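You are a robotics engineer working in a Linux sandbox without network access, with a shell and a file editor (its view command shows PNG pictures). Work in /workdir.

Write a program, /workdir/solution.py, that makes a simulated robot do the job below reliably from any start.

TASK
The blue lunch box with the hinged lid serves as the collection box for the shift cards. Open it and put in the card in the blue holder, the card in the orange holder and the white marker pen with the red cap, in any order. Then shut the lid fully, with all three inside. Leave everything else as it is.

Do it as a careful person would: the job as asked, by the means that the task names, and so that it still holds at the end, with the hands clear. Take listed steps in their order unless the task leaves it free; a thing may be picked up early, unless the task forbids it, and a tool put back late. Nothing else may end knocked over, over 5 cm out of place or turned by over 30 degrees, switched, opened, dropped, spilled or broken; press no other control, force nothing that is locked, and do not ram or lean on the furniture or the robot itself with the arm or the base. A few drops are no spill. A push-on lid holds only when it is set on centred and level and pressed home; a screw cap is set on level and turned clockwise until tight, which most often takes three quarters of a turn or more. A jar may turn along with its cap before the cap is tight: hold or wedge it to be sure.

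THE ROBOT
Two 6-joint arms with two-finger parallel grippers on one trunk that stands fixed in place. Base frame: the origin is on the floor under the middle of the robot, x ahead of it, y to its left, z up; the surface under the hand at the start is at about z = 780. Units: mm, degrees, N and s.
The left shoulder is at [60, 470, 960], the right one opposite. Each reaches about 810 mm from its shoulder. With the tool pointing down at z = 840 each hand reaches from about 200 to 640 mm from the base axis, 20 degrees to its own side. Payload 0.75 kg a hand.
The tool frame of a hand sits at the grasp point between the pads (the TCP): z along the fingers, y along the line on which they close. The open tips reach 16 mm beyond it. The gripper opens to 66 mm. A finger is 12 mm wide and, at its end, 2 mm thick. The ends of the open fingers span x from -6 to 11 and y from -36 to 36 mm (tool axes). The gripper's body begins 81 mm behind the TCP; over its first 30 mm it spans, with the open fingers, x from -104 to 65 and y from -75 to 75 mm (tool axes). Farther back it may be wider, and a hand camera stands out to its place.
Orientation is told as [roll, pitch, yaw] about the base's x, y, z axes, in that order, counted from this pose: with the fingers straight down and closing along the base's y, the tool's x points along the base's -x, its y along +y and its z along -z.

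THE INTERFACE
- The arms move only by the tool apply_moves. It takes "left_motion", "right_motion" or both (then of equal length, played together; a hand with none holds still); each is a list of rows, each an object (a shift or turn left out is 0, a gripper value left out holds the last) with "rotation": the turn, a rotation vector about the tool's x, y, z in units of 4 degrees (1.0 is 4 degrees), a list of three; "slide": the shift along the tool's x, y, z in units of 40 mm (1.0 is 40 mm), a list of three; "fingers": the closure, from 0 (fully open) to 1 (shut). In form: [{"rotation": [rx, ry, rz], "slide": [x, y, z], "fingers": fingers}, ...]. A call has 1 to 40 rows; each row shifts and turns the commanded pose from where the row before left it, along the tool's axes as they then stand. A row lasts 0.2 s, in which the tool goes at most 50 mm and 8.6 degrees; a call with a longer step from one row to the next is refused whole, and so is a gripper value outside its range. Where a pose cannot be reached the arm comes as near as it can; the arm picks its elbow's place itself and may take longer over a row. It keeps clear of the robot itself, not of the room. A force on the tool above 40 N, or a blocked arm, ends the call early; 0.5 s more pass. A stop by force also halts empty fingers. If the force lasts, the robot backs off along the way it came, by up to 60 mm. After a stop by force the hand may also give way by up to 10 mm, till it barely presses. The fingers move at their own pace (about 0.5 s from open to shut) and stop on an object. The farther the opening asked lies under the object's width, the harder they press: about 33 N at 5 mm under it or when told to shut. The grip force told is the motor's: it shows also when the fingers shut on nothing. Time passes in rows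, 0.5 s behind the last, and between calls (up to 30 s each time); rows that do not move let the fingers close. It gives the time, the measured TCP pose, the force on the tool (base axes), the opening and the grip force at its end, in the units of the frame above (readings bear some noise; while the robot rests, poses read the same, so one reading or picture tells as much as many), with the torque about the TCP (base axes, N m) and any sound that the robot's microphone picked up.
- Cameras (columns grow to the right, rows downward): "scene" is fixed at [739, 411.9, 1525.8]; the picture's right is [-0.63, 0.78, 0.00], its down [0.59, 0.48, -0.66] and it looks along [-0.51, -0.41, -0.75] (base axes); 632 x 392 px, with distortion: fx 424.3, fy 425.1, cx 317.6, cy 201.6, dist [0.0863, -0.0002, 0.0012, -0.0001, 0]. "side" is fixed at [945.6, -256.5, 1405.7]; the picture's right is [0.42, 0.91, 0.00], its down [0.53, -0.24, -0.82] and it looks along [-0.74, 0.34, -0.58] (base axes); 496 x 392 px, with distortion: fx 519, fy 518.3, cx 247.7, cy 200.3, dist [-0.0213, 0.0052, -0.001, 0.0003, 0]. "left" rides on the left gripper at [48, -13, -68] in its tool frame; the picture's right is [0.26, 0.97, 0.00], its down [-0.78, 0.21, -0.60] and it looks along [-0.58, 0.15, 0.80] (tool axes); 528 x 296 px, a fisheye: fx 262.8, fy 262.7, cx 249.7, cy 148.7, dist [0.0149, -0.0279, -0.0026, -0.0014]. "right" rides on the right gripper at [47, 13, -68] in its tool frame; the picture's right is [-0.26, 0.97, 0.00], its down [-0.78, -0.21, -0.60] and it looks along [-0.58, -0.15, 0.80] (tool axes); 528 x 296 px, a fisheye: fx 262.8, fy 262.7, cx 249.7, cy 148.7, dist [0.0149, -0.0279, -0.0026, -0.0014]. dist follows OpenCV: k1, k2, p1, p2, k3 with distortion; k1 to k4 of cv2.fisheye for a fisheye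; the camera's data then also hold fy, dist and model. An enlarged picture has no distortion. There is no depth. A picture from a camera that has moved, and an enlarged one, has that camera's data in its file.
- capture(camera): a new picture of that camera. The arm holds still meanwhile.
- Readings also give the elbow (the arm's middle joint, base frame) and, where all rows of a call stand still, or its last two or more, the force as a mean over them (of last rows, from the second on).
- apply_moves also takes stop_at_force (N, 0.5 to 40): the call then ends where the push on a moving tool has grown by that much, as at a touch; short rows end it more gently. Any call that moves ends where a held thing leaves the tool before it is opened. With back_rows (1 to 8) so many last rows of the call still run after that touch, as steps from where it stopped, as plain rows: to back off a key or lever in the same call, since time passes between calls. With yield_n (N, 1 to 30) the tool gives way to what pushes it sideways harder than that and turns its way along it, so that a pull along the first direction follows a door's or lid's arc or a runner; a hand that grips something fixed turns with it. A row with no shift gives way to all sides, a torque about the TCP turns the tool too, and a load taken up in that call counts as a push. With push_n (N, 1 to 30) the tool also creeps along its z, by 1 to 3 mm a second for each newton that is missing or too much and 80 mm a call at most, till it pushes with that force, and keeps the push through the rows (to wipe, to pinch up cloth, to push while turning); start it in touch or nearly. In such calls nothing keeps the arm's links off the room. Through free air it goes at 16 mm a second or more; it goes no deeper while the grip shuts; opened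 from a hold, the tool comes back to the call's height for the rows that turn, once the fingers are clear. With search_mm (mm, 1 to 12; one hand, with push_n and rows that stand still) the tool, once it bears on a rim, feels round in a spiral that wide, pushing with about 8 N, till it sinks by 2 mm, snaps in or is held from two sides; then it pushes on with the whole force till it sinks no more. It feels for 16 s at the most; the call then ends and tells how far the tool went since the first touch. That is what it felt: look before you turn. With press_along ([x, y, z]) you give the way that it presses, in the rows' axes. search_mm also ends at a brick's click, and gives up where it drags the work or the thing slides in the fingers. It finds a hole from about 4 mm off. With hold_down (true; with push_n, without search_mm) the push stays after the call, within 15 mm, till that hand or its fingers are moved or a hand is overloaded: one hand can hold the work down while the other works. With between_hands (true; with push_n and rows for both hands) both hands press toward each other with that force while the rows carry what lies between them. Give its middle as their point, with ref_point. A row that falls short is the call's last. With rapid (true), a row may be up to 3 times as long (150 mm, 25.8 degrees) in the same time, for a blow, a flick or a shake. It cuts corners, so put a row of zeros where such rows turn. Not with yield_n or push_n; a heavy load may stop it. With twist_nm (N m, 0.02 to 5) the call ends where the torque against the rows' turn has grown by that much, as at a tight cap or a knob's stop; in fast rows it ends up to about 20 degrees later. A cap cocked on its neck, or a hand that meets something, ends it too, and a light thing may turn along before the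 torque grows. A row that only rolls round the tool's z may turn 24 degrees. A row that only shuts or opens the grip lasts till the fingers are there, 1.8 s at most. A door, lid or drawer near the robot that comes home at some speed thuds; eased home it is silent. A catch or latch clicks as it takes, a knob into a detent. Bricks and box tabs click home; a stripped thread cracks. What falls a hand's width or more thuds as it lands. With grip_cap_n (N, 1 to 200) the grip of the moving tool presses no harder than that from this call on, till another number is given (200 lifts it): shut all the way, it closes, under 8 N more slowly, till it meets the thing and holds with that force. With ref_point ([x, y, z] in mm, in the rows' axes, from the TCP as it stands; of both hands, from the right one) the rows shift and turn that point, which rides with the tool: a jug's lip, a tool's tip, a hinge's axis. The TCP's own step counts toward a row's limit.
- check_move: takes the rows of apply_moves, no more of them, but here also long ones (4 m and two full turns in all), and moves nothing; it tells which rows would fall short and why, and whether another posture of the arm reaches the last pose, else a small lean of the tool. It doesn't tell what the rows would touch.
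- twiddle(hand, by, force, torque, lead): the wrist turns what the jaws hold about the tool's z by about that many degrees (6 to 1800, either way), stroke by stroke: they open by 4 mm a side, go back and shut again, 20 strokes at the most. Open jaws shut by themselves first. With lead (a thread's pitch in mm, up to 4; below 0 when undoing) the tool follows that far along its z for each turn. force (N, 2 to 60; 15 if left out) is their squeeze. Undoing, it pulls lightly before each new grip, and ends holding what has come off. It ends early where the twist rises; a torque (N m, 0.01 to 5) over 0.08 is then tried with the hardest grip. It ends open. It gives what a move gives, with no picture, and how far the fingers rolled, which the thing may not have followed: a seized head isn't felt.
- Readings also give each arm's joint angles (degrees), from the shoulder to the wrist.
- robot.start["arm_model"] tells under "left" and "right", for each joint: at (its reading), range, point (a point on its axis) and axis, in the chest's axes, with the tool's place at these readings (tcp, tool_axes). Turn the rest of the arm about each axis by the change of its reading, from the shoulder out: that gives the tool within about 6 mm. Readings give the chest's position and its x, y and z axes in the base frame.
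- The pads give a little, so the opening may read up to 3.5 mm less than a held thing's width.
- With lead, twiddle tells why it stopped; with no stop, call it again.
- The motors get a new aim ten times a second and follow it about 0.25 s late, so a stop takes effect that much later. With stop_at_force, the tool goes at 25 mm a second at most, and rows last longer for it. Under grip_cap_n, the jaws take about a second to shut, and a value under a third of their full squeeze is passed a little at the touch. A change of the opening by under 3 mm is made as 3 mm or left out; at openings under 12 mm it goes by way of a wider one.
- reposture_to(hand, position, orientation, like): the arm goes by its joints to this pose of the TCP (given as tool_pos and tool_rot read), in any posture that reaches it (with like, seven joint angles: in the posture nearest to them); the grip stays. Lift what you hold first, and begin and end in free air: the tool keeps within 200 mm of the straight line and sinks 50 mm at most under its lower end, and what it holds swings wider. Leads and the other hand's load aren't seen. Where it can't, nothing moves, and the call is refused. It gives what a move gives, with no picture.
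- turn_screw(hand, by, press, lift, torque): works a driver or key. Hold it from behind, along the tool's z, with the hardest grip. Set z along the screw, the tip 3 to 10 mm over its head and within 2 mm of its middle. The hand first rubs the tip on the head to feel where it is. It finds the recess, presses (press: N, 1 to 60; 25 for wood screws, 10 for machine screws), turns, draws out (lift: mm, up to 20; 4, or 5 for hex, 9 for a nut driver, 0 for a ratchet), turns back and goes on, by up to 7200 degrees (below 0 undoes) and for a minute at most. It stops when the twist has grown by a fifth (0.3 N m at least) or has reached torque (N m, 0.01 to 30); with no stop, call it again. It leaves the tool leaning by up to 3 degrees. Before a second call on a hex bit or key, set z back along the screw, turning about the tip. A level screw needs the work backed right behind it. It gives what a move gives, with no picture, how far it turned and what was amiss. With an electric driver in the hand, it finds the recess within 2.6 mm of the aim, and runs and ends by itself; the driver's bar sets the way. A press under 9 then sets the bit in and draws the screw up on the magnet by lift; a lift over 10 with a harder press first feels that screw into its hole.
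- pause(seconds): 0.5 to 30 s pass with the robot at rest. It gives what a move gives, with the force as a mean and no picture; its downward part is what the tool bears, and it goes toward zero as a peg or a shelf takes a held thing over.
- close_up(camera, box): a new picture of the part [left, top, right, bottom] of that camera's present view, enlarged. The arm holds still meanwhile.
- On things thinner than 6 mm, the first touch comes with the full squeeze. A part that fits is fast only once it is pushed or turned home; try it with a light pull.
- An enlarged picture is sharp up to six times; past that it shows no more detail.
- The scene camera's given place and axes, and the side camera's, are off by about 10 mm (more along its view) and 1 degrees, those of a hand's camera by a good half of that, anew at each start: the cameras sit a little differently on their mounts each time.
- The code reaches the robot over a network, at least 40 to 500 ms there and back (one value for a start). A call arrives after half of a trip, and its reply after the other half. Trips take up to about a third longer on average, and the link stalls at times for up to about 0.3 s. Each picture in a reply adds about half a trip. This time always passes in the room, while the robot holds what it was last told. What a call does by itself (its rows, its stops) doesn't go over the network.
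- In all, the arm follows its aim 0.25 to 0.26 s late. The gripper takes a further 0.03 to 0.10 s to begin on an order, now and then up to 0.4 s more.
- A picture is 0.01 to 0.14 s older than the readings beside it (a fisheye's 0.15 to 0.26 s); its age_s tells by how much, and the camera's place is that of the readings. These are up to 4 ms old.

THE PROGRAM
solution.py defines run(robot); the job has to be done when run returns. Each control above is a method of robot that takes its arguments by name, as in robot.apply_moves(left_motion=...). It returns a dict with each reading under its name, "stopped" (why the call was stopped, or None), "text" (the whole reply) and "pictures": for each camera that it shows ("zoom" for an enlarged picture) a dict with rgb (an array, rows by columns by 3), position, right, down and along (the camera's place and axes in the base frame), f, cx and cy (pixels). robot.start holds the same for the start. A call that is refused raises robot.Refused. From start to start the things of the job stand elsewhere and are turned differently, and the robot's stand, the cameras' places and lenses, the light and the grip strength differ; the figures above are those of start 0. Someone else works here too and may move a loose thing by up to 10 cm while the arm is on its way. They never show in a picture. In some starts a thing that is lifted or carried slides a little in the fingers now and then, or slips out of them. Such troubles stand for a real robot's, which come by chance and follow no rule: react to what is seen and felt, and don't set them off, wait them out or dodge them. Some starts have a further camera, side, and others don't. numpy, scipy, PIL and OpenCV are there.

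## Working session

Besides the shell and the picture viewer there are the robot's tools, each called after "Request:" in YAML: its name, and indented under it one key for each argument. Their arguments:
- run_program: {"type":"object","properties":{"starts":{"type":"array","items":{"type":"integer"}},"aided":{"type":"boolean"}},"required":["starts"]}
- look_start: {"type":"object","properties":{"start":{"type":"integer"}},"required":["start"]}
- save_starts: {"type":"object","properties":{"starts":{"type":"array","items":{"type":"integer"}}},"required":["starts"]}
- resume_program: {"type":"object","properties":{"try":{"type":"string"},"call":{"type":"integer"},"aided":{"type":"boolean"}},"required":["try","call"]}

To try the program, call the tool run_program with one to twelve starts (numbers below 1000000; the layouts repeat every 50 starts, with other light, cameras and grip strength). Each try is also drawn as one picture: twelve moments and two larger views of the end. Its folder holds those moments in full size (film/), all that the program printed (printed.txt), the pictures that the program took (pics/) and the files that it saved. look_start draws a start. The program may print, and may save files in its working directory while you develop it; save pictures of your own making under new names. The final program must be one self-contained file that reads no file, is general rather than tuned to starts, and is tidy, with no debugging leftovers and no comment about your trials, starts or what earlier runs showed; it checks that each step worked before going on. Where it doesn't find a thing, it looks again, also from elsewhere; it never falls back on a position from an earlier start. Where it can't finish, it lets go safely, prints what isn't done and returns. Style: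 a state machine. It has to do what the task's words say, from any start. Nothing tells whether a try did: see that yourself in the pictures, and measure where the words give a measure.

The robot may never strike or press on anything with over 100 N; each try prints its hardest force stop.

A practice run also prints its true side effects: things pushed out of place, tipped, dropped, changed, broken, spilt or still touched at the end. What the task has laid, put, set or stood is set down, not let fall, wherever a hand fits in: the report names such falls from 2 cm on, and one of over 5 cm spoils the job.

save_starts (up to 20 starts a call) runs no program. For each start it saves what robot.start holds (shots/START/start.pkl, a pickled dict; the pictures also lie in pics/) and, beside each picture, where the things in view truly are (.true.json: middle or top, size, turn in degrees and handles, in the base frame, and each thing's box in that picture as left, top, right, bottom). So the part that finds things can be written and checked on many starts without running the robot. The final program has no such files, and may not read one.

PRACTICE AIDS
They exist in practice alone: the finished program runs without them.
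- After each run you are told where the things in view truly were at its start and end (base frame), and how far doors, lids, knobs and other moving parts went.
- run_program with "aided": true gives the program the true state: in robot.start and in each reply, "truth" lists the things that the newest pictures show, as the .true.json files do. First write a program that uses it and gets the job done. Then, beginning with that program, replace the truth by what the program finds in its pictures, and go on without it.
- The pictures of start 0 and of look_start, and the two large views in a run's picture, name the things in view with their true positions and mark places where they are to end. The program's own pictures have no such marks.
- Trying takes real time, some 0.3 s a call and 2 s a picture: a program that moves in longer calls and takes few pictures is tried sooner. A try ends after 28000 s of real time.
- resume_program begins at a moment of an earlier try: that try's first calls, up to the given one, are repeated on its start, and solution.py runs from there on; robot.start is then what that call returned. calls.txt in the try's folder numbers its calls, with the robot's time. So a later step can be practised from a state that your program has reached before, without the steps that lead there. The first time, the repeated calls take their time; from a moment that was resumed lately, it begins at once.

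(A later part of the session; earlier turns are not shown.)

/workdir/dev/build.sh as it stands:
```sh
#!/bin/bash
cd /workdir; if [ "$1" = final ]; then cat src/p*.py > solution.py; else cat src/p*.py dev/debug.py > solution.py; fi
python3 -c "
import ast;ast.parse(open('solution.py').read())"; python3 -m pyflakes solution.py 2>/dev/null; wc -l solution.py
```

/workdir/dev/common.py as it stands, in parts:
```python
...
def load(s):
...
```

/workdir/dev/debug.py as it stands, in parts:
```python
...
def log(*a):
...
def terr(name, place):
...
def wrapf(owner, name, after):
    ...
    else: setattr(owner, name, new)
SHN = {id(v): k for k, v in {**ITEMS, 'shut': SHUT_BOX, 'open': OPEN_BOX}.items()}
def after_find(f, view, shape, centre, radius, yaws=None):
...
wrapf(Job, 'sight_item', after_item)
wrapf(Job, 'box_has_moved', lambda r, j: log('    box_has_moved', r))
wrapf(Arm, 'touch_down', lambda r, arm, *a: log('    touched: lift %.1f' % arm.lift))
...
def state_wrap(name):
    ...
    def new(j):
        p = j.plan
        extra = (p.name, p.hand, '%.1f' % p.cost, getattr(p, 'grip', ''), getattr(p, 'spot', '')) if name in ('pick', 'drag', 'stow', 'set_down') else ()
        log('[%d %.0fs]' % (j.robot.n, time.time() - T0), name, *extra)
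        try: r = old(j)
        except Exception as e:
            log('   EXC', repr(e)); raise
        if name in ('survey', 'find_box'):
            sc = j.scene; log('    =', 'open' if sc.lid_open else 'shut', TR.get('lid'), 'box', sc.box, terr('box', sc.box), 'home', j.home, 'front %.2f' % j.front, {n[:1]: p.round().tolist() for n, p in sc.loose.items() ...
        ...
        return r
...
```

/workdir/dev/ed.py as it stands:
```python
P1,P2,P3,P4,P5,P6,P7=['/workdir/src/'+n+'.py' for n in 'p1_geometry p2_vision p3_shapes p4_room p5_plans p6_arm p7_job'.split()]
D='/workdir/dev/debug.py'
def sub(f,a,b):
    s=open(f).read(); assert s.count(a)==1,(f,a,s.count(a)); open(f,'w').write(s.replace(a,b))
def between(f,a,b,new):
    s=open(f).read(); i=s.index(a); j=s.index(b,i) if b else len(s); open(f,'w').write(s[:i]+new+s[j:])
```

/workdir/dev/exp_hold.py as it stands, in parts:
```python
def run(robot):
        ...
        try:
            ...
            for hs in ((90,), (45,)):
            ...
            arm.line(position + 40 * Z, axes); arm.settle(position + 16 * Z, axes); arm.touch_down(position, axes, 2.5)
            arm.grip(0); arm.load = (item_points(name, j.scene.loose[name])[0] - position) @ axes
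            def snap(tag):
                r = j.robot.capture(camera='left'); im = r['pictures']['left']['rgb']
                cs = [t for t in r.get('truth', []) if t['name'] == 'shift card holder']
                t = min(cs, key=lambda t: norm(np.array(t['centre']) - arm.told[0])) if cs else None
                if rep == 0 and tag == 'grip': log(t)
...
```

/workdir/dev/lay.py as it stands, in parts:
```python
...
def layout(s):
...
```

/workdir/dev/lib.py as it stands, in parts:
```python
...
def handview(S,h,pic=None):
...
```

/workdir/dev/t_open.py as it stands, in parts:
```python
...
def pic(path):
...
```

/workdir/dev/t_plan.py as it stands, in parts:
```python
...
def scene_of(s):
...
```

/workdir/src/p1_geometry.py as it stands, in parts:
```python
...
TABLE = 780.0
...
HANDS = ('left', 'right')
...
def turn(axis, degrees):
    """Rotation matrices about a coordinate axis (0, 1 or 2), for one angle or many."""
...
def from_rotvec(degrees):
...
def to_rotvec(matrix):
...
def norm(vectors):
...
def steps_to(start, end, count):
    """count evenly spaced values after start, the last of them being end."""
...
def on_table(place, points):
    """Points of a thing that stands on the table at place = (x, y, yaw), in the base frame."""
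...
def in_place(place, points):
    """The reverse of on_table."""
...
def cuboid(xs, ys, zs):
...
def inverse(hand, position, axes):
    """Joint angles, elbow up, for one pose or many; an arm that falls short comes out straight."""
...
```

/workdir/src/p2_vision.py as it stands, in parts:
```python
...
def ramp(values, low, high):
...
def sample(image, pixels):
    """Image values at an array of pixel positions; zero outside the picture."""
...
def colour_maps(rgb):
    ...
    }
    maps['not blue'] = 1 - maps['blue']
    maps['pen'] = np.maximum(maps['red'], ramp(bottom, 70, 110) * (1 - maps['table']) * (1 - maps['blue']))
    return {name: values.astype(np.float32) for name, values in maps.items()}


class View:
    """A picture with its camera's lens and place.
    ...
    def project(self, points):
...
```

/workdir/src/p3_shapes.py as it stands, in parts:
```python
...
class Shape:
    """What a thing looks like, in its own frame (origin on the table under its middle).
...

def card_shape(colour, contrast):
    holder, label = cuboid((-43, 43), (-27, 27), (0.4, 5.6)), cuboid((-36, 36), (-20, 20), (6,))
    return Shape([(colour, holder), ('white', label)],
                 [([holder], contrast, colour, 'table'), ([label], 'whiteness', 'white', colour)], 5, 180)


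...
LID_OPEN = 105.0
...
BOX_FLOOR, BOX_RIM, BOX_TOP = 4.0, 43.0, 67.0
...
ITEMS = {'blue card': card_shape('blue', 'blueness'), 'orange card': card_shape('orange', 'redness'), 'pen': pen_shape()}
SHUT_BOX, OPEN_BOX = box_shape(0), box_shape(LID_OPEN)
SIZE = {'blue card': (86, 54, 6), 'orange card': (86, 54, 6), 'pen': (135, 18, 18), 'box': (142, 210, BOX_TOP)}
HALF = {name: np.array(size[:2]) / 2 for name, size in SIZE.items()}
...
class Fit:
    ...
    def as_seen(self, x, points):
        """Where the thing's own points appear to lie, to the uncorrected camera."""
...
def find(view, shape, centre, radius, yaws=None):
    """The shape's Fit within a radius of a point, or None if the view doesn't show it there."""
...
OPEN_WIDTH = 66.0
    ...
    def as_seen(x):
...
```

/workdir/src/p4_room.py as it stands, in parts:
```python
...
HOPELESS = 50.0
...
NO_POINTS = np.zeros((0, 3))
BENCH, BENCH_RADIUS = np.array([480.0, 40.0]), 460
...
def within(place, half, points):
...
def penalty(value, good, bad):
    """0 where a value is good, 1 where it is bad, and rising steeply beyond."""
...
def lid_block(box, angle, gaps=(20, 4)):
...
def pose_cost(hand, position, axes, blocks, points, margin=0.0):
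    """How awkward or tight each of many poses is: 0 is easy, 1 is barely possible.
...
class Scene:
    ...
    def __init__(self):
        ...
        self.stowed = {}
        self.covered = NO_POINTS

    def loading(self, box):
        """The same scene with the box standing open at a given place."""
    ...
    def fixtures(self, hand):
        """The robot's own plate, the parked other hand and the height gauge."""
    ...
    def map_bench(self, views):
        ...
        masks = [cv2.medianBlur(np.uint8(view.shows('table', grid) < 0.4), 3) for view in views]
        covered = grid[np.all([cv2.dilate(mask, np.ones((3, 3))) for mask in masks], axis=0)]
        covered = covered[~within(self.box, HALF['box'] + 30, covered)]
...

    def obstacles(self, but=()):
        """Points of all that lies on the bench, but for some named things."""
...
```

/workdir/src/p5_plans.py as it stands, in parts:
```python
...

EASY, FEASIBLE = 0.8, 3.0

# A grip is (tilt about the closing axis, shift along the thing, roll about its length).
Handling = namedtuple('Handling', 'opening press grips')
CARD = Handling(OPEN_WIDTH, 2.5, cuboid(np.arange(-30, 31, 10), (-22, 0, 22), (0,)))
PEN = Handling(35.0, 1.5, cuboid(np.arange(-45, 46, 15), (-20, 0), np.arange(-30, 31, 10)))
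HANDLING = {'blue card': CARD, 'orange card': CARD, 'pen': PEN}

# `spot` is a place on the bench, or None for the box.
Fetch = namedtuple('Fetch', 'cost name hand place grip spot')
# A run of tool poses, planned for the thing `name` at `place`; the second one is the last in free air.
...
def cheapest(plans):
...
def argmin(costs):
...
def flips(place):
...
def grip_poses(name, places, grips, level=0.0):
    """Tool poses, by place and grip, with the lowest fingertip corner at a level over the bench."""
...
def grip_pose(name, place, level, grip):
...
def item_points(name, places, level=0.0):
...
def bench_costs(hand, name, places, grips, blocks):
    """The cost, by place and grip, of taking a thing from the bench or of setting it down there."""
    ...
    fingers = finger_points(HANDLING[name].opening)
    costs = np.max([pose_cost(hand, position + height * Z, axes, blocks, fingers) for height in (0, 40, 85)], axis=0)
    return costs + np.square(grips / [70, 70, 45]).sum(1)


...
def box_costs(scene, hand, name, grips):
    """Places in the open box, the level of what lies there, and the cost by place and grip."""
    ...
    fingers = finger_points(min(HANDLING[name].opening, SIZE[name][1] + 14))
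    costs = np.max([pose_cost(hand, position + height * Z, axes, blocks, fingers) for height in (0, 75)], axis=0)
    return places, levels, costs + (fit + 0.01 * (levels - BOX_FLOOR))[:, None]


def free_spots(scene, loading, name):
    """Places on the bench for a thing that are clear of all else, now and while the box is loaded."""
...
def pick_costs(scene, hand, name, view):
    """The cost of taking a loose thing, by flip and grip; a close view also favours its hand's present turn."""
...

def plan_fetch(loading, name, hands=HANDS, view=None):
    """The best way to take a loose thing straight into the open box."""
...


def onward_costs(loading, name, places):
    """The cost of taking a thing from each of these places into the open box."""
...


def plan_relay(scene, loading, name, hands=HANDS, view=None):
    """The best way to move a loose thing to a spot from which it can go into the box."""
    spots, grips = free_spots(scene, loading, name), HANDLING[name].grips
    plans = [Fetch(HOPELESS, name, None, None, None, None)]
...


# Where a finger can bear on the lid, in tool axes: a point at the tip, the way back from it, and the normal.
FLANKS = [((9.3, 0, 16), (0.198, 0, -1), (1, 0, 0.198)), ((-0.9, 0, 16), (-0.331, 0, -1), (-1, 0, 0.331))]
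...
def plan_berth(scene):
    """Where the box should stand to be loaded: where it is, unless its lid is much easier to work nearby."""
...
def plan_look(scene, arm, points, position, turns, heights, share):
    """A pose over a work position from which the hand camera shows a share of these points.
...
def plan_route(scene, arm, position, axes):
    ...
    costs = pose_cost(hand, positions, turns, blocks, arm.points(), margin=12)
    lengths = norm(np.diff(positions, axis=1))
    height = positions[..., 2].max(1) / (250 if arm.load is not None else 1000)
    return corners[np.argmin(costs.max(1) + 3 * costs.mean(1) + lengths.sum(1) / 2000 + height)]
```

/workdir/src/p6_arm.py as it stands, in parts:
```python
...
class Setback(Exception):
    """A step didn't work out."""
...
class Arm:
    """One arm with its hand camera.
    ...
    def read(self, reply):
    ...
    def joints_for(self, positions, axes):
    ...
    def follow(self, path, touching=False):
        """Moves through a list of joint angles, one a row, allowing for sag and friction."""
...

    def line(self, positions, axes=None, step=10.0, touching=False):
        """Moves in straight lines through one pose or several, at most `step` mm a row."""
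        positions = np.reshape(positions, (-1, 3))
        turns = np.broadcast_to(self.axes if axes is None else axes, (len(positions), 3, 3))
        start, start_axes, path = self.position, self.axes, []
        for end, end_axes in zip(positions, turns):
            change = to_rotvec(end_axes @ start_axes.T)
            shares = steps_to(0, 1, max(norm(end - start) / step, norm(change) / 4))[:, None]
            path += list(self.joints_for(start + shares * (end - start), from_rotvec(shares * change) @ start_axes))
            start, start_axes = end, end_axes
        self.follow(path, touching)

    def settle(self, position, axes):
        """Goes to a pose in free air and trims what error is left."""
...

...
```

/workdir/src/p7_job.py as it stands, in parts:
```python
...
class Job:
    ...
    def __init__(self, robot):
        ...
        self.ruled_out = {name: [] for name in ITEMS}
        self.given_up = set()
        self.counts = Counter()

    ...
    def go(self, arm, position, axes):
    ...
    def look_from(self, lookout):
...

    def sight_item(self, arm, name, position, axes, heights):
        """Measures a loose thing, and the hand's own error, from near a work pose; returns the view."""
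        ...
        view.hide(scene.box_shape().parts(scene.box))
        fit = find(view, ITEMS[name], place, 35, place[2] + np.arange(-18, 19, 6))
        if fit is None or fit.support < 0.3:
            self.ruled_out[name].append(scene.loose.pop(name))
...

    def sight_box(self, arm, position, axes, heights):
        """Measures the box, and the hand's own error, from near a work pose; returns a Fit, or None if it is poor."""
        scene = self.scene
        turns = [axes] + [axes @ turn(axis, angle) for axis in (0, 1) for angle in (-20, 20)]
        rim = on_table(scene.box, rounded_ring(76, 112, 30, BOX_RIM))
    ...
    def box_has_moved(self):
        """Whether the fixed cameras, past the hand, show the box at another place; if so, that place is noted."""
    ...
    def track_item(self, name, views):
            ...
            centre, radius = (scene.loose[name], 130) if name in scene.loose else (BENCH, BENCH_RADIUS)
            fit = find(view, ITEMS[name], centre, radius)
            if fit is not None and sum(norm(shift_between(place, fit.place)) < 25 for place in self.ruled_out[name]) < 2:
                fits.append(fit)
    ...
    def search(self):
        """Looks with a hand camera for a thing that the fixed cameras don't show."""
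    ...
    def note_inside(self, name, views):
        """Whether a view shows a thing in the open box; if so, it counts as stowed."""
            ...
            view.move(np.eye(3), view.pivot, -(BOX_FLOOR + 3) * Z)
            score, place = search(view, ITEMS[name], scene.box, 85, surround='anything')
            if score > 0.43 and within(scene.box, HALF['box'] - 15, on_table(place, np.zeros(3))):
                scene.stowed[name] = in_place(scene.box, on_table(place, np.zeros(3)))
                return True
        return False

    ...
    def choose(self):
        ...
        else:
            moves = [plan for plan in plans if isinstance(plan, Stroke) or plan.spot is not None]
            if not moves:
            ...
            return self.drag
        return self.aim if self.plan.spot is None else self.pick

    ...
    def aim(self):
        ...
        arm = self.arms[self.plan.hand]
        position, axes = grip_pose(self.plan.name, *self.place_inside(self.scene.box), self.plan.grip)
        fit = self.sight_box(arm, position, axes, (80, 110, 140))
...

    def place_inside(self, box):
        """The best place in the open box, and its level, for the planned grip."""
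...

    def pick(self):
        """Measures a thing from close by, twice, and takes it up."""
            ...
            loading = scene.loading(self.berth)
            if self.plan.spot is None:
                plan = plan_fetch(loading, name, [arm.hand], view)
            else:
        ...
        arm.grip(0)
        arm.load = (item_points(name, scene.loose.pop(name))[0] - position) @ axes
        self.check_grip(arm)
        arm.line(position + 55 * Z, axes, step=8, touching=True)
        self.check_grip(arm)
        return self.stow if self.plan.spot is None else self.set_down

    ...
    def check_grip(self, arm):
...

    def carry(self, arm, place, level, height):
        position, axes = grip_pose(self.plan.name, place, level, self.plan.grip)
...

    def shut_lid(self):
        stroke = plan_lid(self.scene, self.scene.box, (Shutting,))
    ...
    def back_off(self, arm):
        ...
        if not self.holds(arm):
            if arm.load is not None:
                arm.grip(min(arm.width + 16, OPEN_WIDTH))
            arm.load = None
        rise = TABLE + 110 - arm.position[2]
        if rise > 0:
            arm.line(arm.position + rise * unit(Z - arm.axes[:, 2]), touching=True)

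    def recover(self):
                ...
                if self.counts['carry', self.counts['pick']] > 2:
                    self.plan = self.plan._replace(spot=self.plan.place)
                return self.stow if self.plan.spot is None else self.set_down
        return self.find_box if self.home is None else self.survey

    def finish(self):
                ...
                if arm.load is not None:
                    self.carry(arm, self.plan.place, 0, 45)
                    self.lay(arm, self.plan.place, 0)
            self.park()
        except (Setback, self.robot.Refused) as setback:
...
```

```bash
cd /workdir/dev; cat > t_blue.py <<'E'
from t_open import *
np.set_printoptions(precision=2,suppress=True,linewidth=200)
rows=[]
for s in range(0,40,3):
    S=load(s); L=layout(s)
    for c in('scene','left','right'):
        if c=='scene': v=View(S['pictures'][c])
        else:
            v,p,R,q=handview(S,c); v.pivot=p; v.doubt=(2.5,4)
        B=find(v,SHUT_BOX,L['box'],80,[L['box'][2]]); C=find(v,ITEMS['blue card'],L['blue'],50,[L['blue'][2]])
        if not(B and C and C.support>.7 and B.support>.5): continue
        im=v.rgb.astype(np.float32)
        pb=sample(im,v.project(B.as_seen(B.x,cuboid(np.linspace(-45,45,6),np.linspace(-80,80,6),(67,)))))
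        pc=sample(im,v.project(C.as_seen(C.x,np.vstack([cuboid(np.linspace(-38,38,9),(-23.5,23.5),(6,)),cuboid((-39.5,39.5),np.linspace(-20,20,5),(6,))]))))
        b=np.median(pb,0); cc=np.percentile(pc,30,0)
        print(s,c,b,cc,'r/b %.2f %.2f  (g-r)/b %.2f %.2f'%(b[0]/b[2],cc[0]/cc[2],(b[1]-b[0])/b[2],(cc[1]-cc[0])/cc[2]))
for f,pts in (('020_start6/pics/170_left',[(300,70),(170,30),(200,200),(340,80),(250,120),(275,80),(255,47)]),):
    im=pic('/workdir/runs/'+f)['rgb'].astype(float)
    for x,y in pts: c=im[y,x]; print(c,c[0]/c[2],(c[1]-c[0])/c[2])
E
python3 t_blue.py
```

```text
0 scene [100.06 134.13 206.81] [ 83.09 137.3  220.44] r/b 0.48 0.38  (g-r)/b 0.16 0.25
0 left [117.72 156.12 238.94] [115.49 175.73 247.62] r/b 0.49 0.47  (g-r)/b 0.16 0.24
3 scene [ 88.24 113.4  173.85] [ 83.62 124.28 194.79] r/b 0.51 0.43  (g-r)/b 0.14 0.21
3 left [50.93 54.38 50.77] [ 92.09 150.65 229.01] r/b 1.00 0.40  (g-r)/b 0.07 0.26
3 right [102.24 142.26 222.13] [ 92.97 156.03 226.25] r/b 0.46 0.41  (g-r)/b 0.18 0.28
6 scene [ 82.84 111.4  174.22] [ 69.43 112.51 192.67] r/b 0.48 0.36  (g-r)/b 0.16 0.22
6 left [103.01 139.18 209.51] [ 94.31 151.04 243.09] r/b 0.49 0.39  (g-r)/b 0.17 0.23
6 right [100.07 132.06 197.11] [ 85.29 130.21 196.26] r/b 0.51 0.43  (g-r)/b 0.16 0.23
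9 scene [ 91.45 126.25 201.76] [ 72.1  127.75 216.49] r/b 0.45 0.33  (g-r)/b 0.17 0.26
9 left [28.96 29.95 29.99] [ 51.47  92.86 166.17] r/b 0.97 0.31  (g-r)/b 0.03 0.25
12 left [ 96.99 137.   219.62] [ 85.11 143.6  237.38] r/b 0.44 0.36  (g-r)/b 0.18 0.25
15 scene [ 93.78 120.69 176.05] [ 74.12 124.27 200.24] r/b 0.53 0.37  (g-r)/b 0.15 0.25
15 left [106.41 142.54 213.78] [ 88.75 147.39 221.46] r/b 0.50 0.40  (g-r)/b 0.17 0.26
18 scene [ 82.59 123.09 195.83] [ 72.08 133.25 223.9 ] r/b 0.42 0.32  (g-r)/b 0.21 0.27
18 left [101.93 138.22 214.84] [ 91.53 149.51 223.74] r/b 0.47 0.41  (g-r)/b 0.17 0.26
21 scene [ 97.05 129.6  200.01] [ 85.94 136.32 205.3 ] r/b 0.49 0.42  (g-r)/b 0.16 0.25
24 scene [102.19 132.34 198.07] [ 77.41 126.43 214.24] r/b 0.52 0.36  (g-r)/b 0.15 0.23
24 left [149.57 184.24 252.82] [143.28 195.19 248.31] r/b 0.59 0.58  (g-r)/b 0.14 0.21
24 right [130.   158.56 228.03] [106.76 153.19 213.9 ] r/b 0.57 0.50  (g-r)/b 0.13 0.22
27 scene [104.87 136.09 198.45] [ 93.15 144.02 208.75] r/b 0.53 0.45  (g-r)/b 0.16 0.24
27 left [ 95.06 116.69 155.65] [119.52 173.7  239.71] r/b 0.61 0.50  (g-r)/b 0.14 0.23
27 right [34.87 38.36 35.58] [ 89.13 139.87 192.5 ] r/b 0.98 0.46  (g-r)/b 0.10 0.26
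30 scene [ 92.41 116.33 172.86] [ 76.15 121.39 181.81] r/b 0.53 0.42  (g-r)/b 0.14 0.25
30 left [103.95 138.06 210.24] [ 93.31 152.51 209.87] r/b 0.49 0.44  (g-r)/b 0.16 0.28
33 scene [106.7  136.3  213.03] [ 85.09 140.09 225.37] r/b 0.50 0.38  (g-r)/b 0.14 0.24
33 left [103.48 135.78 207.01] [ 80.07 136.   217.19] r/b 0.50 0.37  (g-r)/b 0.16 0.26
33 right [ 84.98 117.06 185.64] [ 64.26 112.95 166.6 ] r/b 0.46 0.39  (g-r)/b 0.17 0.29
36 scene [129.64 150.41 201.39] [ 95.02 139.52 212.39] r/b 0.64 0.45  (g-r)/b 0.10 0.21
36 left [86.04 89.09 89.19] [ 95.77 153.53 223.47] r/b 0.96 0.43  (g-r)/b 0.03 0.26
39 scene [ 94.55 120.12 177.47] [ 85.13 127.57 203.64] r/b 0.53 0.42  (g-r)/b 0.14 0.21
39 left [ 99.   127.15 190.26] [ 82.31 133.09 223.77] r/b 0.52 0.37  (g-r)/b 0.15 0.23
[117. 144. 204.] 0.5735294117647058 0.1323529411764706
[ 97. 123. 186.] 0.521505376344086 0.13978494623655913
[ 96. 129. 203.] 0.4729064039408867 0.1625615763546798
[ 48.  73. 129.] 0.37209302325581395 0.1937984496124031
[ 80. 131. 223.] 0.35874439461883406 0.22869955156950672
[ 86. 133. 227.] 0.3788546255506608 0.20704845814977973
[ 89. 136. 236.] 0.3771186440677966 0.19915254237288135
```

```bash
cd /workdir/dev && cp -r ../src ../tmp/src_v2 && python3 - <<'E'
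from ed import *
# --- vision
sub(P2,"    maps['not blue'] = 1 - maps['blue']\n","""    maps['not blue'] = 1 - maps['blue']
    usual = np.median((g - r)[maps['blue'] >= maps['blue'].max()])
    maps['vivid blue'] = maps['blue'] * ramp(g - r - usual, 7, 14)
""")
sub(P3,'''def card_shape(colour, contrast):
    holder, label = cuboid((-43, 43), (-27, 27), (0.4, 5.6)), cuboid((-36, 36), (-20, 20), (6,))
    return Shape([(colour, holder), ('white', label)],
                 [([holder], contrast, colour, 'table'), ([label], 'whiteness', 'white', colour)], 5, 180)
''','''def card_shape(colour, contrast, face_up=True):
    holder, label = cuboid((-43, 43), (-27, 27), (0.4, 5.6)), cuboid((-36, 36), (-20, 20), (6,))
    patches, contours = [(colour, holder)], [([holder], contrast, colour, 'table')]
    if face_up:
        patches.append(('white', label))
        contours.append(([label], 'whiteness', 'white', colour))
    return Shape(patches, contours, 5, 180)
''')
sub(P3,"SHUT_BOX, OPEN_BOX =","""BACKS = {'blue card': card_shape('blue', 'blueness', False), 'orange card': card_shape('orange', 'redness', False)}
BACKS_IN_BOX = {**BACKS, 'blue card': card_shape('vivid blue', 'blueness', False)}
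SHUT_BOX, OPEN_BOX =""")
# --- room
sub(P4,"        self.covered = NO_POINTS\n","        self.covered, self.depths = NO_POINTS, None\n")
between(P4,"        covered = grid[np.all(","    def obstacles(",'''        covered = np.all([cv2.dilate(mask, np.ones((3, 3))) for mask in masks], axis=0)
        covered &= ~within(self.box, HALF['box'] + 30, grid)
        for name, place in self.loose.items():
            covered &= ~within(place, HALF[name] + 18, grid)
        self.covered = grid[covered]
        outer, inner = (5 * cv2.distanceTransform(np.uint8(mask), cv2.DIST_L2, 3) for mask in (~covered, covered))
        self.depths = outer - inner

    def fall_cost(self, points):
        """How bad it is to lose a thing over these points: the nearer to clutter or the bench's edge, the worse."""
        cells = (points[..., :2] - BENCH + BENCH_RADIUS) / 5
        return penalty(sample(self.depths, cells.reshape(-1, cells.shape[-2], 2)).reshape(cells.shape[:-1]), 70, -10)

''')
# --- plans
sub(P5,"cuboid(np.arange(-45, 46, 15), (-20, 0), np.arange(-30, 31, 10))","cuboid(np.arange(-45, 46, 15), (0,), np.arange(-30, 31, 10))")
sub(P5,"""# `spot` is a place on the bench, or None for the box.
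Fetch = namedtuple('Fetch', 'cost name hand place grip spot')""","""# How to take a thing from its place to a spot, which is either in the box or on the bench.
Fetch = namedtuple('Fetch', 'cost name hand place grip spot into_box')""")
sub(P5,"EASY, FEASIBLE = 0.8, 3.0\n","EASY, FEASIBLE = 0.8, 3.0\nCARRY_HEIGHT, CROSSING_HEIGHT = 44.0, BOX_RIM + 11\n")
sub(P5,"for height in (0, 40, 85)], axis=0)","for height in (0, 30, 60)], axis=0)")
sub(P5,"for height in (0, 75)], axis=0)","for height in (0, 60)], axis=0)")
between(P5,"def plan_fetch(","def onward_costs(",'''def swing_cost(first, second):
    """The cost of a long way between two sets of joint angles."""
    return np.maximum(np.abs(first - second).sum(-1) - 120, 0) / 450


def plan_fetch(loading, name, hands=HANDS, view=None):
    """The best way to take a loose thing straight into the open box."""
    plans, grips, places = [Fetch(HOPELESS, name, *[None] * 5)], HANDLING[name].grips, flips(loading.loose[name])
    for hand in hands:
        picks = pick_costs(loading, hand, name, view)
        usable = np.argsort(picks.min(0))[:25]
        if picks.min() < HOPELESS:
            spots, levels, costs = box_costs(loading, hand, name, grips[usable])
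            first, second = (inverse(hand, *grip_poses(name, where, grips[usable])) for where in (places, spots))
            costs = picks[:, None, usable] + costs + swing_cost(first[:, None], second)
            flip, spot, grip = argmin(costs)
            plans.append(Fetch(costs.min(), name, hand, places[flip], grips[usable[grip]], spots[spot], True))
    return cheapest(plans)


''')
between(P5,"    spots, grips = free_spots(","# Where a finger can bear",'''    plans, grips, places = [Fetch(HOPELESS, name, *[None] * 5)], HANDLING[name].grips, flips(scene.loose[name])
    spots = free_spots(scene, loading, name)
    if len(spots):
        onward = onward_costs(loading, name, spots) + norm(spots[:, :2] - places[0, :2]) / 2000 + 0.5 * scene.fall_cost(spots)
        best = np.argsort(onward)[:400]
        spots, onward = spots[best], onward[best]
        for hand in hands:
            picks = pick_costs(scene, hand, name, view)
            usable = np.argsort(picks.min(0))[:12]
            first, second = (inverse(hand, *grip_poses(name, where, grips[usable])) for where in (places, spots))
            costs = bench_costs(hand, name, spots, grips[usable], scene.blocks(hand)) + onward[:, None]
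            costs = picks[:, None, usable] + costs + swing_cost(first[:, None], second)
            flip, spot, grip = argmin(costs)
            plans.append(Fetch(costs.min(), name, hand, places[flip], grips[usable[grip]], spots[spot], False))
    return cheapest(plans)


def plan_transport(scene, arm, positions, axes, costs):
    """A level way over bare bench to one of these poses: its cost, the number of that pose, and the way's poses."""
    start = arm.position * [1, 1, 0] + positions * Z
    asides = np.vstack([np.zeros(3)] + [turn(2, np.arange(0, 360, 45)) @ X * length for length in (60, 130, 210)])
    start, via, end = np.broadcast_arrays(start[:, None], (start + positions)[:, None] / 2 + asides, positions[:, None])
    tracks = np.concatenate([np.linspace(start, via, 9, axis=2), np.linspace(via, end, 9, axis=2)[:, :, 1:]], axis=2)
    spins = to_rotvec(axes @ arm.axes.T)[:, 2:]
    spins = np.hstack([spins, spins - np.copysign(360, spins)])
    turns = turn(2, spins[..., None] * np.linspace(-1, 0, 17)) @ axes[:, None, None]
    poses = tracks[:, :, None], turns[:, None]
    steps = pose_cost(arm.hand, *poses, scene.blocks(arm.hand), arm.points(), margin=3) + scene.fall_cost(poses[0])
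    jumps = np.abs(np.diff(inverse(arm.hand, *poses), axis=3)).max((3, 4))
    lengths = norm(np.diff(tracks, axis=2)).sum(-1)[..., None] + np.abs(spins)[:, None]
    totals = 0.5 * steps.max(-1) + steps.mean(-1) + penalty(jumps, 20, 40) + lengths / 700 + np.reshape(costs, (-1, 1, 1))
    goal, aside, spin = argmin(totals)
    return totals.min(), goal, tracks[goal, aside], turns[goal, spin]


def plan_crossings(scene, arm, name, grip):
    """The best ways over the rim: their costs, the gates beside the box where they start, their places and levels."""
    places, levels, costs = box_costs(scene, arm.hand, name, grip[None])
    costs = costs[:, 0] + swing_cost(arm.joints, inverse(arm.hand, *grip_poses(name, places, grip))[:, 0])
    best = np.argsort(costs)[:80]
    places, levels, costs = places[best], levels[best], costs[best]
    ways, reach = turn(2, scene.box[2] + np.arange(-90, 91, 45)) @ X, np.arange(20, 300, 10)
    corners = item_points(name, places)[:, None, None] + reach[:, None, None] * ways[:, None, None]
    lengths = reach[within(scene.box, HALF['box'] + 14, corners).any(-1).sum(-1)]
    positions, axes = grip_poses(name, places, grip, CROSSING_HEIGHT)
    gates = positions + lengths[..., None] * ways
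    blocks = scene.fixtures(arm.hand) + [lid_block(scene.box, LID_OPEN)]
    steps = pose_cost(arm.hand, np.linspace(gates, positions, 4), axes, blocks, arm.points())
    costs = costs[:, None] + steps.max(0) + scene.fall_cost(gates) + lengths / 120 + norm(gates - arm.position) / 700
    order = np.argsort(costs, axis=0)[:4]
    row, way = order.ravel(), np.tile(np.arange(len(ways)), len(order))
    return costs[row, way], gates[row, way], axes[row, 0], places[row], levels[row]


''')
# --- arm
between(P6,"    def line(self","    def settle(",'''    def line(self, positions, axes=None, step=10.0, touching=False):
        """Moves in straight lines through one pose or several, at most `step` mm a row (one value, or one a pose)."""
        positions = np.reshape(positions, (-1, 3))
        turns = np.broadcast_to(self.axes if axes is None else axes, (len(positions), 3, 3))
        start, start_axes, path = self.position, self.axes, []
        for end, end_axes, length in zip(positions, turns, np.broadcast_to(step, len(positions))):
            change = to_rotvec(end_axes @ start_axes.T)
            shares = steps_to(0, 1, max(norm(end - start) / length, norm(change) / max(4, length / 4)))[:, None]
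            path += list(self.joints_for(start + shares * (end - start), from_rotvec(shares * change) @ start_axes))
            start, start_axes = end, end_axes
        self.follow(path, touching)

''')
sub(P5,"Handling(35.0, 1.5,","Handling(35.0, 0.8,")
# --- job
s=open(P7).read()
s=s.replace("plan.spot is not None]","not plan.into_box]").replace("self.aim if self.plan.spot is None else self.pick","self.aim if self.plan.into_box else self.pick")
s=s.replace("self.stow if self.plan.spot is None else self.set_down","self.stow if self.plan.into_box else self.set_down").replace("if self.plan.spot is None:\n                plan = plan_fetch","if self.plan.into_box:\n                plan = plan_fetch")
s=s.replace("self.plan._replace(spot=self.plan.place)","self.plan._replace(spot=self.plan.place, into_box=False)")
open(P7,'w').write(s)
sub(P7,"grip_pose(self.plan.name, *self.place_inside(self.scene.box), self.plan.grip)","grip_pose(self.plan.name, self.plan.spot, BOX_FLOOR, self.plan.grip)")
between(P7,"    def place_inside(","    def pick(","")
sub(P7,'''        arm.grip(0)
        arm.load = (item_points(name, scene.loose.pop(name))[0] - position) @ axes
        self.check_grip(arm)
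        arm.line(position + 55 * Z, axes, step=8, touching=True)
''','''        arm.load = (item_points(name, scene.loose.pop(name))[0] - position) @ axes
        arm.grip(0)
        self.check_grip(arm)
        arm.line(position + CARRY_HEIGHT * Z, axes, step=8, touching=True)
''')
between(P7,"    def carry(self","    def shut_lid(",'''    def carry(self, arm, positions, axes, costs=0):
        """Carries the held thing, low and level if possible, to the best of these poses; returns its number."""
        cost, goal, track, turns = plan_transport(self.scene, arm, positions, axes, costs)
        if cost < np.min(costs) + 2 * FEASIBLE:
            arm.line(track[::2], turns[::2], step=28)
        else:
            goal = np.argmin(costs)
            self.go(arm, positions[goal], axes[goal])
        self.check_grip(arm)
        return goal

    def lay(self, arm, place, level):
        """Brings the held thing over a place, lowers it onto what lies at that level, lets go and rises again."""
        name = self.plan.name
        position, axes = grip_pose(name, place, level, self.plan.grip)
        above = position * [1, 1, 0] + arm.position * Z
        arm.line([above, above, position + 2 * Z], axes, step=(22, 22, 7), touching=True)
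        self.check_grip(arm)
        if arm.position[2] > position[2] + 15:
            raise Setback(f'the {name} came down on something')
        arm.grip(min(HANDLING[name].opening, SIZE[name][1] + 14))
        arm.load = None
        arm.line(position + 70 * Z, axes, touching=True)
        arm.grip(OPEN_WIDTH)

    def set_down(self):
        name, arm = self.plan.name, self.arms[self.plan.hand]
        positions, axes = grip_poses(name, self.plan.spot, self.plan.grip, CARRY_HEIGHT)
        self.carry(arm, positions[0], axes[0])
        self.lay(arm, self.plan.spot, 0)
        self.scene.loose[name] = self.plan.spot
        self.counts['moved', name] += 1
        return self.survey

    def stow(self):
        """Takes the held thing to the box, close over the rim and down to the floor, and looks whether it is there."""
        scene, name, arm = self.scene, self.plan.name, self.arms[self.plan.hand]
        arm.twist, arm.lift, offset = self.error_at_box
        costs, gates, axes, places, levels = plan_crossings(scene.loading(scene.box + offset), arm, name, self.plan.grip)
        best = self.carry(arm, gates - (CROSSING_HEIGHT - CARRY_HEIGHT) * Z, axes, costs)
        arm.settle(gates[best], axes[best])
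        if self.box_has_moved():
            return self.stow
        self.box_touched = True
        self.lay(arm, places[best], levels[best])
        points = item_points(name, places[best], levels[best])[0]
        self.note_inside(name, [self.look_from(plan_look(scene, arm, points, arm.position, axes[best], (5, 30), 1))])
        return self.survey

''')
sub(P7,'''                    self.carry(arm, self.plan.place, 0, 45)
                    self.lay(arm, self.plan.place, 0)
''','''                    self.plan = self.plan._replace(spot=self.plan.place)
                    self.set_down()
''')
sub(P7,'''            if arm.load is not None:
                arm.grip(min(arm.width + 16, OPEN_WIDTH))
            arm.load = None
        rise = TABLE + 110 - arm.position[2]
''','''            if arm.load is not None:
                self.lost[self.plan.name] = arm.position
                arm.grip(min(arm.width + 16, OPEN_WIDTH))
            arm.load = None
        rise = TABLE + (110 if arm.load is None else 75) - arm.position[2]
''')
sub(P7,"        self.given_up = set()\n","        self.lost, self.given_up = {}, set()\n")
sub(P7,'''        fit = find(view, ITEMS[name], place, 35, place[2] + np.arange(-18, 19, 6))
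''','''        fit = self.find_item(view, name, place, 35, place[2] + np.arange(-18, 19, 6))
''')
sub(P7,"            fit = find(view, ITEMS[name], centre, radius)\n","            fit = self.find_item(view, name, centre, radius)\n")
sub(P7,'''    def sight_item(self''','''    def find_item(self, view, name, centre, radius, yaws=None):
        """A thing's Fit, or None; a card that has left the fingers may also lie face down."""
        fits = [find(view, ITEMS[name], centre, radius, yaws)]
        if name in self.lost and name in BACKS:
            near = (centre, radius) if radius < BENCH_RADIUS else (self.lost[name], 160)
            back = find(view, BACKS[name], *near, yaws)
            fits.append(back if back is not None and back.score * back.support > 0.35 else None)
        return max((fit for fit in fits if fit is not None), key=lambda fit: fit.score * fit.support, default=None)

    def sight_item(self''')
sub(P7,'''            score, place = search(view, ITEMS[name], scene.box, 85, surround='anything')
            if score > 0.43 and within(scene.box, HALF['box'] - 15, on_table(place, np.zeros(3))):
                scene.stowed[name] = in_place(scene.box, on_table(place, np.zeros(3)))
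                return True
''','''            for shape, least in shapes:
                score, place = search(view, shape, scene.box, 85, surround='anything')
                if score > least and within(scene.box, HALF['box'] - 15, on_table(place, np.zeros(3))):
                    scene.stowed[name] = in_place(scene.box, on_table(place, np.zeros(3)))
                    return True
''')
sub(P7,'''        scene = self.scene
        for view in map(copy.copy, views if scene.lid_open else []):''','''        scene, shapes = self.scene, [(ITEMS[name], 0.43)]
        if name in self.lost and name in BACKS:
            shapes.append((BACKS_IN_BOX[name], 0.7))
        for view in map(copy.copy, views if scene.lid_open else []):''')
# debug
sub(D,"{**ITEMS, 'shut'","{**ITEMS, **{k + ' back': v for k, v in BACKS.items()}, 'blue card vivid': BACKS_IN_BOX['blue card'], 'shut'")
sub(D,"wrapf(Job, 'box_has_moved', lambda r, j: log('    box_has_moved', r))","""def after_moved(r, j):
    arm = j.arms[j.plan.hand]; name = j.plan.name; note = ''
    if arm.load is not None:
        c = arm.position + arm.axes @ arm.load.mean(0); ts = [TR['pen']] if name == 'pen' and 'pen' in TR else TR.get('cards', [])
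        if ts:
            t = min(ts, key=lambda t: norm(t[:2] - c[:2])); note = ('true-believed', np.array([t[0], t[1], t[3] + TABLE]) - c, 'underside', t[3] - SIZE[name][2] / 2, 'pick lift %.1f box lift %.1f' % (j.pick_lift, arm.lift), 'box off', terr('box', j.scene.box + j.error_at_box[2]))
    log('    GATE moved', r, *note)
wrapf(Job, 'box_has_moved', after_moved)
wrapf(Job, 'pick', lambda r, j: setattr(j, 'pick_lift', j.arms[j.plan.hand].lift))
wrapf(globals(), 'plan_transport', lambda r, sc, arm, p, a, c: log('     transport %.1f of %.1f' % (r[0], np.ravel(c)[r[1] if np.size(c) > 1 else 0]), 'len %.0f' % norm(np.diff(r[2], axis=0)).sum(), 'spin %.0f' % (16 * to_rotvec(r[3][1] @ r[3][0].T)[2])))""")
sub(D,"getattr(p, 'spot', ''))","getattr(p, 'into_box', ''))")
E
cat > t_carry.py <<'E'
from t_plan import *
class FA:
    def __init__(s,hand,p,R,load,w): s.hand,s.position,s.axes,s.load,s.width=hand,p,R,load,w; s.joints=inverse(hand,p,R)
    points=Arm.points
def carry(sc,f):
    p,R=grip_pose(f.name,f.place,0,f.grip); a=FA(f.hand,p+CARRY_HEIGHT*Z,R,(item_points(f.name,f.place)[0]-p)@R,SIZE[f.name][1])
    t=time.time()
    if f.into_box:
        c,g,ax,pl,lv=plan_crossings(sc,a,f.name,f.grip); r=plan_transport(sc,a,g-10*Z,ax,c); L=norm(g[r[1]]-grip_pose(f.name,pl[r[1]],CROSSING_HEIGHT,f.grip)[0]); cc=c[r[1]]
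    else:
        P,A=grip_poses(f.name,f.spot,f.grip,CARRY_HEIGHT); r=plan_transport(sc,a,P[0],A[0],0); L=cc=0
    return f'[T {r[0]-cc:.1f} X {cc:.1f} L{L:.0f} d{norm(np.diff(r[2],axis=0)).sum():.0f} s{16*to_rotvec(r[3][1]@r[3][0].T)[2]:.0f}]'
for s in (map(int,sys.argv[1:]) if sys.argv[1:] else range(40)):
    sc=scene_of(s); t=time.time(); b=plan_berth(sc); ld=sc.loading(b); line=f'{s:2d}'+(' B' if norm(b-sc.box)>1 else '')
    for n in ITEMS:
        f=plan_fetch(ld,n); line+=f' | {n[0]} {f.cost:.1f}{str(f.hand)[0]}'
        if f.cost>EASY:
            r=plan_relay(sc,ld,n)
            if r.cost+.7<f.cost: f=r; line+=f' R {r.cost:.1f}{str(r.hand)[0]}'
        if f.cost<HOPELESS: line+=' '+carry(ld if f.into_box else sc,f)
    print(line,f'{time.time()-t:.0f}s',flush=True)
E
(python3 t_carry.py $(seq 0 19) > ../tmp/c1.txt 2>&1 &  python3 t_carry.py $(seq 20 39) > ../tmp/c2.txt 2>&1; wait); cat ../tmp/c1.txt ../tmp/c2.txt
```

```text
 0 | b 0.2l [T 0.2 X 1.3 L120 d133 s-12] | o 3.0r R 0.2r [T 0.2 X 0.0 L0 d131 s22] | p 0.3l [T 0.3 X 1.3 L120 d157 s20] 4s
 1 | b 0.3l [T 1.2 X 1.7 L130 d293 s-229] | o 0.1r [T 0.1 X 1.3 L140 d37 s-5] | p 0.5l [T 0.6 X 2.0 L160 d258 s-148] 5s
 2 | b 2.6l R 1.0l [T 0.1 X 0.0 L0 d48 s-23] | o 1.5r [T 0.5 X 3.4 L140 d147 s171] | p 1.2r [T 0.2 X 2.7 L120 d123 s45] 5s
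 3 | b 1.0l [T 0.3 X 2.1 L140 d154 s-10] | o 0.2r [T 0.1 X 1.5 L140 d16 s78] | p 0.3r [T 0.3 X 1.1 L80 d140 s41] 5s
 4 B | b 0.0l [T 0.2 X 1.5 L160 d62 s-70] | o 5.2r R 0.2r [T 0.1 X 0.0 L0 d77 s22] | p 0.6l [T 34.0 X 1.8 L100 d495 s263] 46s
 5 | b 0.1l [T 0.2 X 1.2 L130 d47 s64] | o 0.1r [T 0.1 X 1.2 L130 d24 s-66] | p 50.0N R 2.1l [T 5.4 X 0.0 L0 d529 s-4] 4s
 6 | b 0.2l [T 0.1 X 1.2 L130 d49 s27] | o 0.4r [T 0.4 X 1.7 L140 d123 s149] | p 0.9r [T 0.8 X 1.9 L160 d195 s-146] 6s
 7 | b 0.0l [T 0.4 X 1.2 L120 d127 s21] | o 0.0r [T 0.1 X 1.1 L130 d29 s36] | p 0.1l [T 0.1 X 0.8 L80 d79 s-20] 5s
 8 | b 7.7l R 1.1l [T 0.4 X 0.0 L0 d84 s-45] | o 0.4r [T 0.2 X 1.7 L140 d59 s93] | p 0.4l [T 0.4 X 2.1 L170 d89 s32] 3s
 9 | b 10.5l R 0.4l [T 0.5 X 0.0 L0 d291 s-41] | o 0.3r [T 0.2 X 1.7 L130 d37 s11] | p 0.1r [T 0.2 X 1.5 L160 d80 s22] 5s
10 | b 0.1l [T 0.2 X 1.2 L130 d76 s-34] | o 1.2r R 0.1r [T 0.2 X 0.0 L0 d103 s59] | p 0.1l [T 0.3 X 0.9 L80 d120 s92] 5s
11 | b 3.6l R 1.0l [T 0.4 X 0.0 L0 d223 s-42] | o 0.2r [T 0.3 X 1.4 L120 d123 s-94] | p 0.2r [T 0.2 X 1.6 L160 d19 s-63] 4s
12 | b 1.8l R 0.2l [T 0.5 X 0.0 L0 d296 s-73] | o 4.4l R 0.1r [T 0.2 X 0.0 L0 d119 s21] | p 0.1l [T 0.1 X 1.5 L160 d28 s-69] 5s
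13 | b 0.3l [T 0.3 X 1.6 L140 d69 s-144] | o 0.0r [T 0.1 X 1.2 L130 d44 s-5] | p 0.2r [T 1.7 X 1.3 L90 d106 s-134] 5s
14 | b 1.3l [T 0.6 X 2.0 L130 d206 s66] | o 0.6r [T 0.4 X 1.9 L160 d136 s137] | p 0.4r [T 0.3 X 1.5 L100 d116 s-81] 5s
15 | b 2.7l R 0.0l [T 0.2 X 0.0 L0 d25 s86] | o 0.2l [T 0.1 X 1.4 L160 d37 s-2] | p 0.1l [T 0.3 X 0.9 L80 d118 s66] 5s
16 B | b 1.2l [T 0.4 X 2.3 L120 d171 s-93] | o 0.5r [T 0.1 X 1.6 L120 d89 s-11] | p 4.9l R 0.1l [T 0.3 X 0.0 L0 d114 s74] 11s
17 | b 7.7l R 0.1l [T 0.4 X 0.0 L0 d196 s-6] | o 2.2l R 0.1r [T 0.2 X 0.0 L0 d131 s-9] | p 0.0l [T 0.3 X 1.3 L120 d151 s-27] 15s
18 | b 0.1l [T 0.2 X 1.5 L130 d96 s-5] | o 1.1r [T 0.3 X 2.2 L120 d130 s-60] | p 5.7l R 1.1l [T 7.2 X 0.0 L0 d511 s4] 14s
19 | b 0.3l [T 0.2 X 1.7 L150 d95 s19] | o 0.1r [T 0.3 X 1.4 L140 d49 s-5] | p 0.1r [T 0.2 X 1.2 L80 d114 s16] 4s
20 | b 50.0N | o 50.0N R 4.1r [T 0.5 X 0.0 L0 d239 s-79] | p 4.3l R 0.9l [T 6.9 X 0.0 L0 d567 s42] 3s
21 | b 8.5l R 1.6l [T 29.4 X 0.0 L0 d563 s-81] | o 3.0r R 0.1r [T 0.2 X 0.0 L0 d42 s-93] | p 0.1l [T 0.2 X 1.2 L120 d86 s3] 5s
22 | b 0.1l [T 0.1 X 1.2 L130 d23 s17] | o 1.9r R 0.5r [T 0.2 X 0.0 L0 d30 s77] | p 0.1l [T 0.1 X 0.9 L80 d75 s-17] 5s
23 | b 0.1l [T 0.1 X 1.3 L130 d86 s0] | o 1.4l R 0.1r [T 0.1 X 0.0 L0 d38 s-56] | p 0.1l [T 0.1 X 1.1 L80 d65 s15] 5s
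24 | b 0.1l [T 0.2 X 1.3 L120 d24 s-86] | o 0.0r [T 0.2 X 1.2 L130 d90 s46] | p 0.1r [T 0.1 X 0.8 L90 d27 s1] 7s
25 | b 0.2l [T 0.2 X 1.5 L140 d78 s-22] | o 0.1r [T 0.1 X 1.2 L140 d14 s80] | p 0.1l [T 0.3 X 0.9 L80 d111 s-17] 5s
26 B | b 3.0l R 0.1l [T 0.2 X 0.0 L0 d55 s-58] | o 1.0r [T 0.2 X 2.2 L150 d74 s-91] | p 8.0l R 0.7l [T 0.8 X 0.0 L0 d486 s59] 25s
27 B | b 0.4l [T 0.1 X 1.5 L150 d28 s-27] | o 50.0N R 0.3r [T 0.4 X 0.0 L0 d226 s55] | p 1.0l R 0.2r [T 0.2 X 0.0 L0 d105 s28] 55s
28 | b 0.1l [T 0.2 X 1.3 L120 d45 s-88] | o 0.1r [T 0.2 X 1.2 L130 d70 s38] | p 0.1r [T 0.2 X 0.9 L80 d75 s23] 5s
29 | b 1.1l [T 0.7 X 2.4 L120 d329 s21] | o 2.6r R 0.4r [T 0.5 X 0.0 L0 d216 s108] | p 0.2l [T 0.2 X 1.2 L100 d120 s36] 5s
30 B | b 1.1l [T 0.1 X 2.6 L150 d100 s-4] | o 0.1r [T 0.3 X 1.3 L120 d205 s7] | p 0.7r [T 0.2 X 1.3 L120 d50 s46] 57s
31 | b 2.4l R 0.7l [T 0.7 X 0.0 L0 d284 s8] | o 1.1l R 0.1r [T 0.2 X 0.0 L0 d55 s43] | p 1.2l R 0.1l [T 0.8 X 0.0 L0 d155 s-36] 37s
32 | b 1.8l R 0.1l [T 0.1 X 0.0 L0 d29 s49] | o 5.1r R 0.2r [T 0.3 X 0.0 L0 d106 s84] | p 0.1l [T 0.1 X 1.2 L120 d83 s-17] 5s
33 | b 0.0l [T 0.2 X 1.2 L130 d105 s-37] | o 0.2r [T 0.1 X 1.5 L130 d81 s13] | p 50.0N R 2.7r [T 5.4 X 0.0 L0 d436 s-74] 5s
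34 B | b 1.2l [T 0.5 X 2.0 L140 d135 s-24] | o 3.3r R 0.1r [T 0.2 X 0.0 L0 d72 s60] | p 50.0N R 0.5l [T 0.3 X 0.0 L0 d160 s37] 25s
35 | b 0.2l [T 0.3 X 1.3 L130 d131 s-68] | o 0.3r [T 0.1 X 1.3 L130 d36 s-48] | p 0.1r [T 0.2 X 0.8 L80 d54 s-34] 6s
36 B | b 0.2l [T 0.3 X 1.4 L120 d183 s0] | o 4.6l R 0.0l [T 0.2 X 0.0 L0 d72 s48] | p 0.4l [T 5.0 X 1.5 L120 d328 s1] 36s
37 | b 0.1l [T 0.2 X 1.1 L130 d35 s-71] | o 0.2r [T 0.2 X 1.5 L140 d132 s32] | p 0.1l [T 0.1 X 0.9 L80 d68 s18] 5s
38 | b 0.1l [T 0.2 X 1.3 L130 d79 s-70] | o 0.4r [T 0.2 X 1.6 L130 d104 s24] | p 0.2l [T 0.4 X 0.9 L80 d147 s101] 5s
39 B | b 6.5l R 0.9l [T 0.2 X 0.0 L0 d124 s28] | o 1.2r [T 0.5 X 2.7 L140 d190 s-123] | p 0.3l [T 0.0 X 1.6 L160 d21 s5] 58s
```

```bash
cd /workdir/dev && python3 - <<'E'
from ed import *
sub(P7,"if cost < np.min(costs) + 2 * FEASIBLE:","if cost < np.min(costs) + FEASIBLE:")
sub(P5,'''    lengths = norm(np.diff(positions, axis=1))
    height = positions[..., 2].max(1) / (250 if arm.load is not None else 1000)
''','''    if arm.load is not None:
        costs += scene.fall_cost(positions)
    lengths = norm(np.diff(positions, axis=1))
    height = positions[..., 2].max(1) / (1000 if arm.load is None else 150)
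''')
E
cd ..; dev/build.sh
```

```text
1949 solution.py
```

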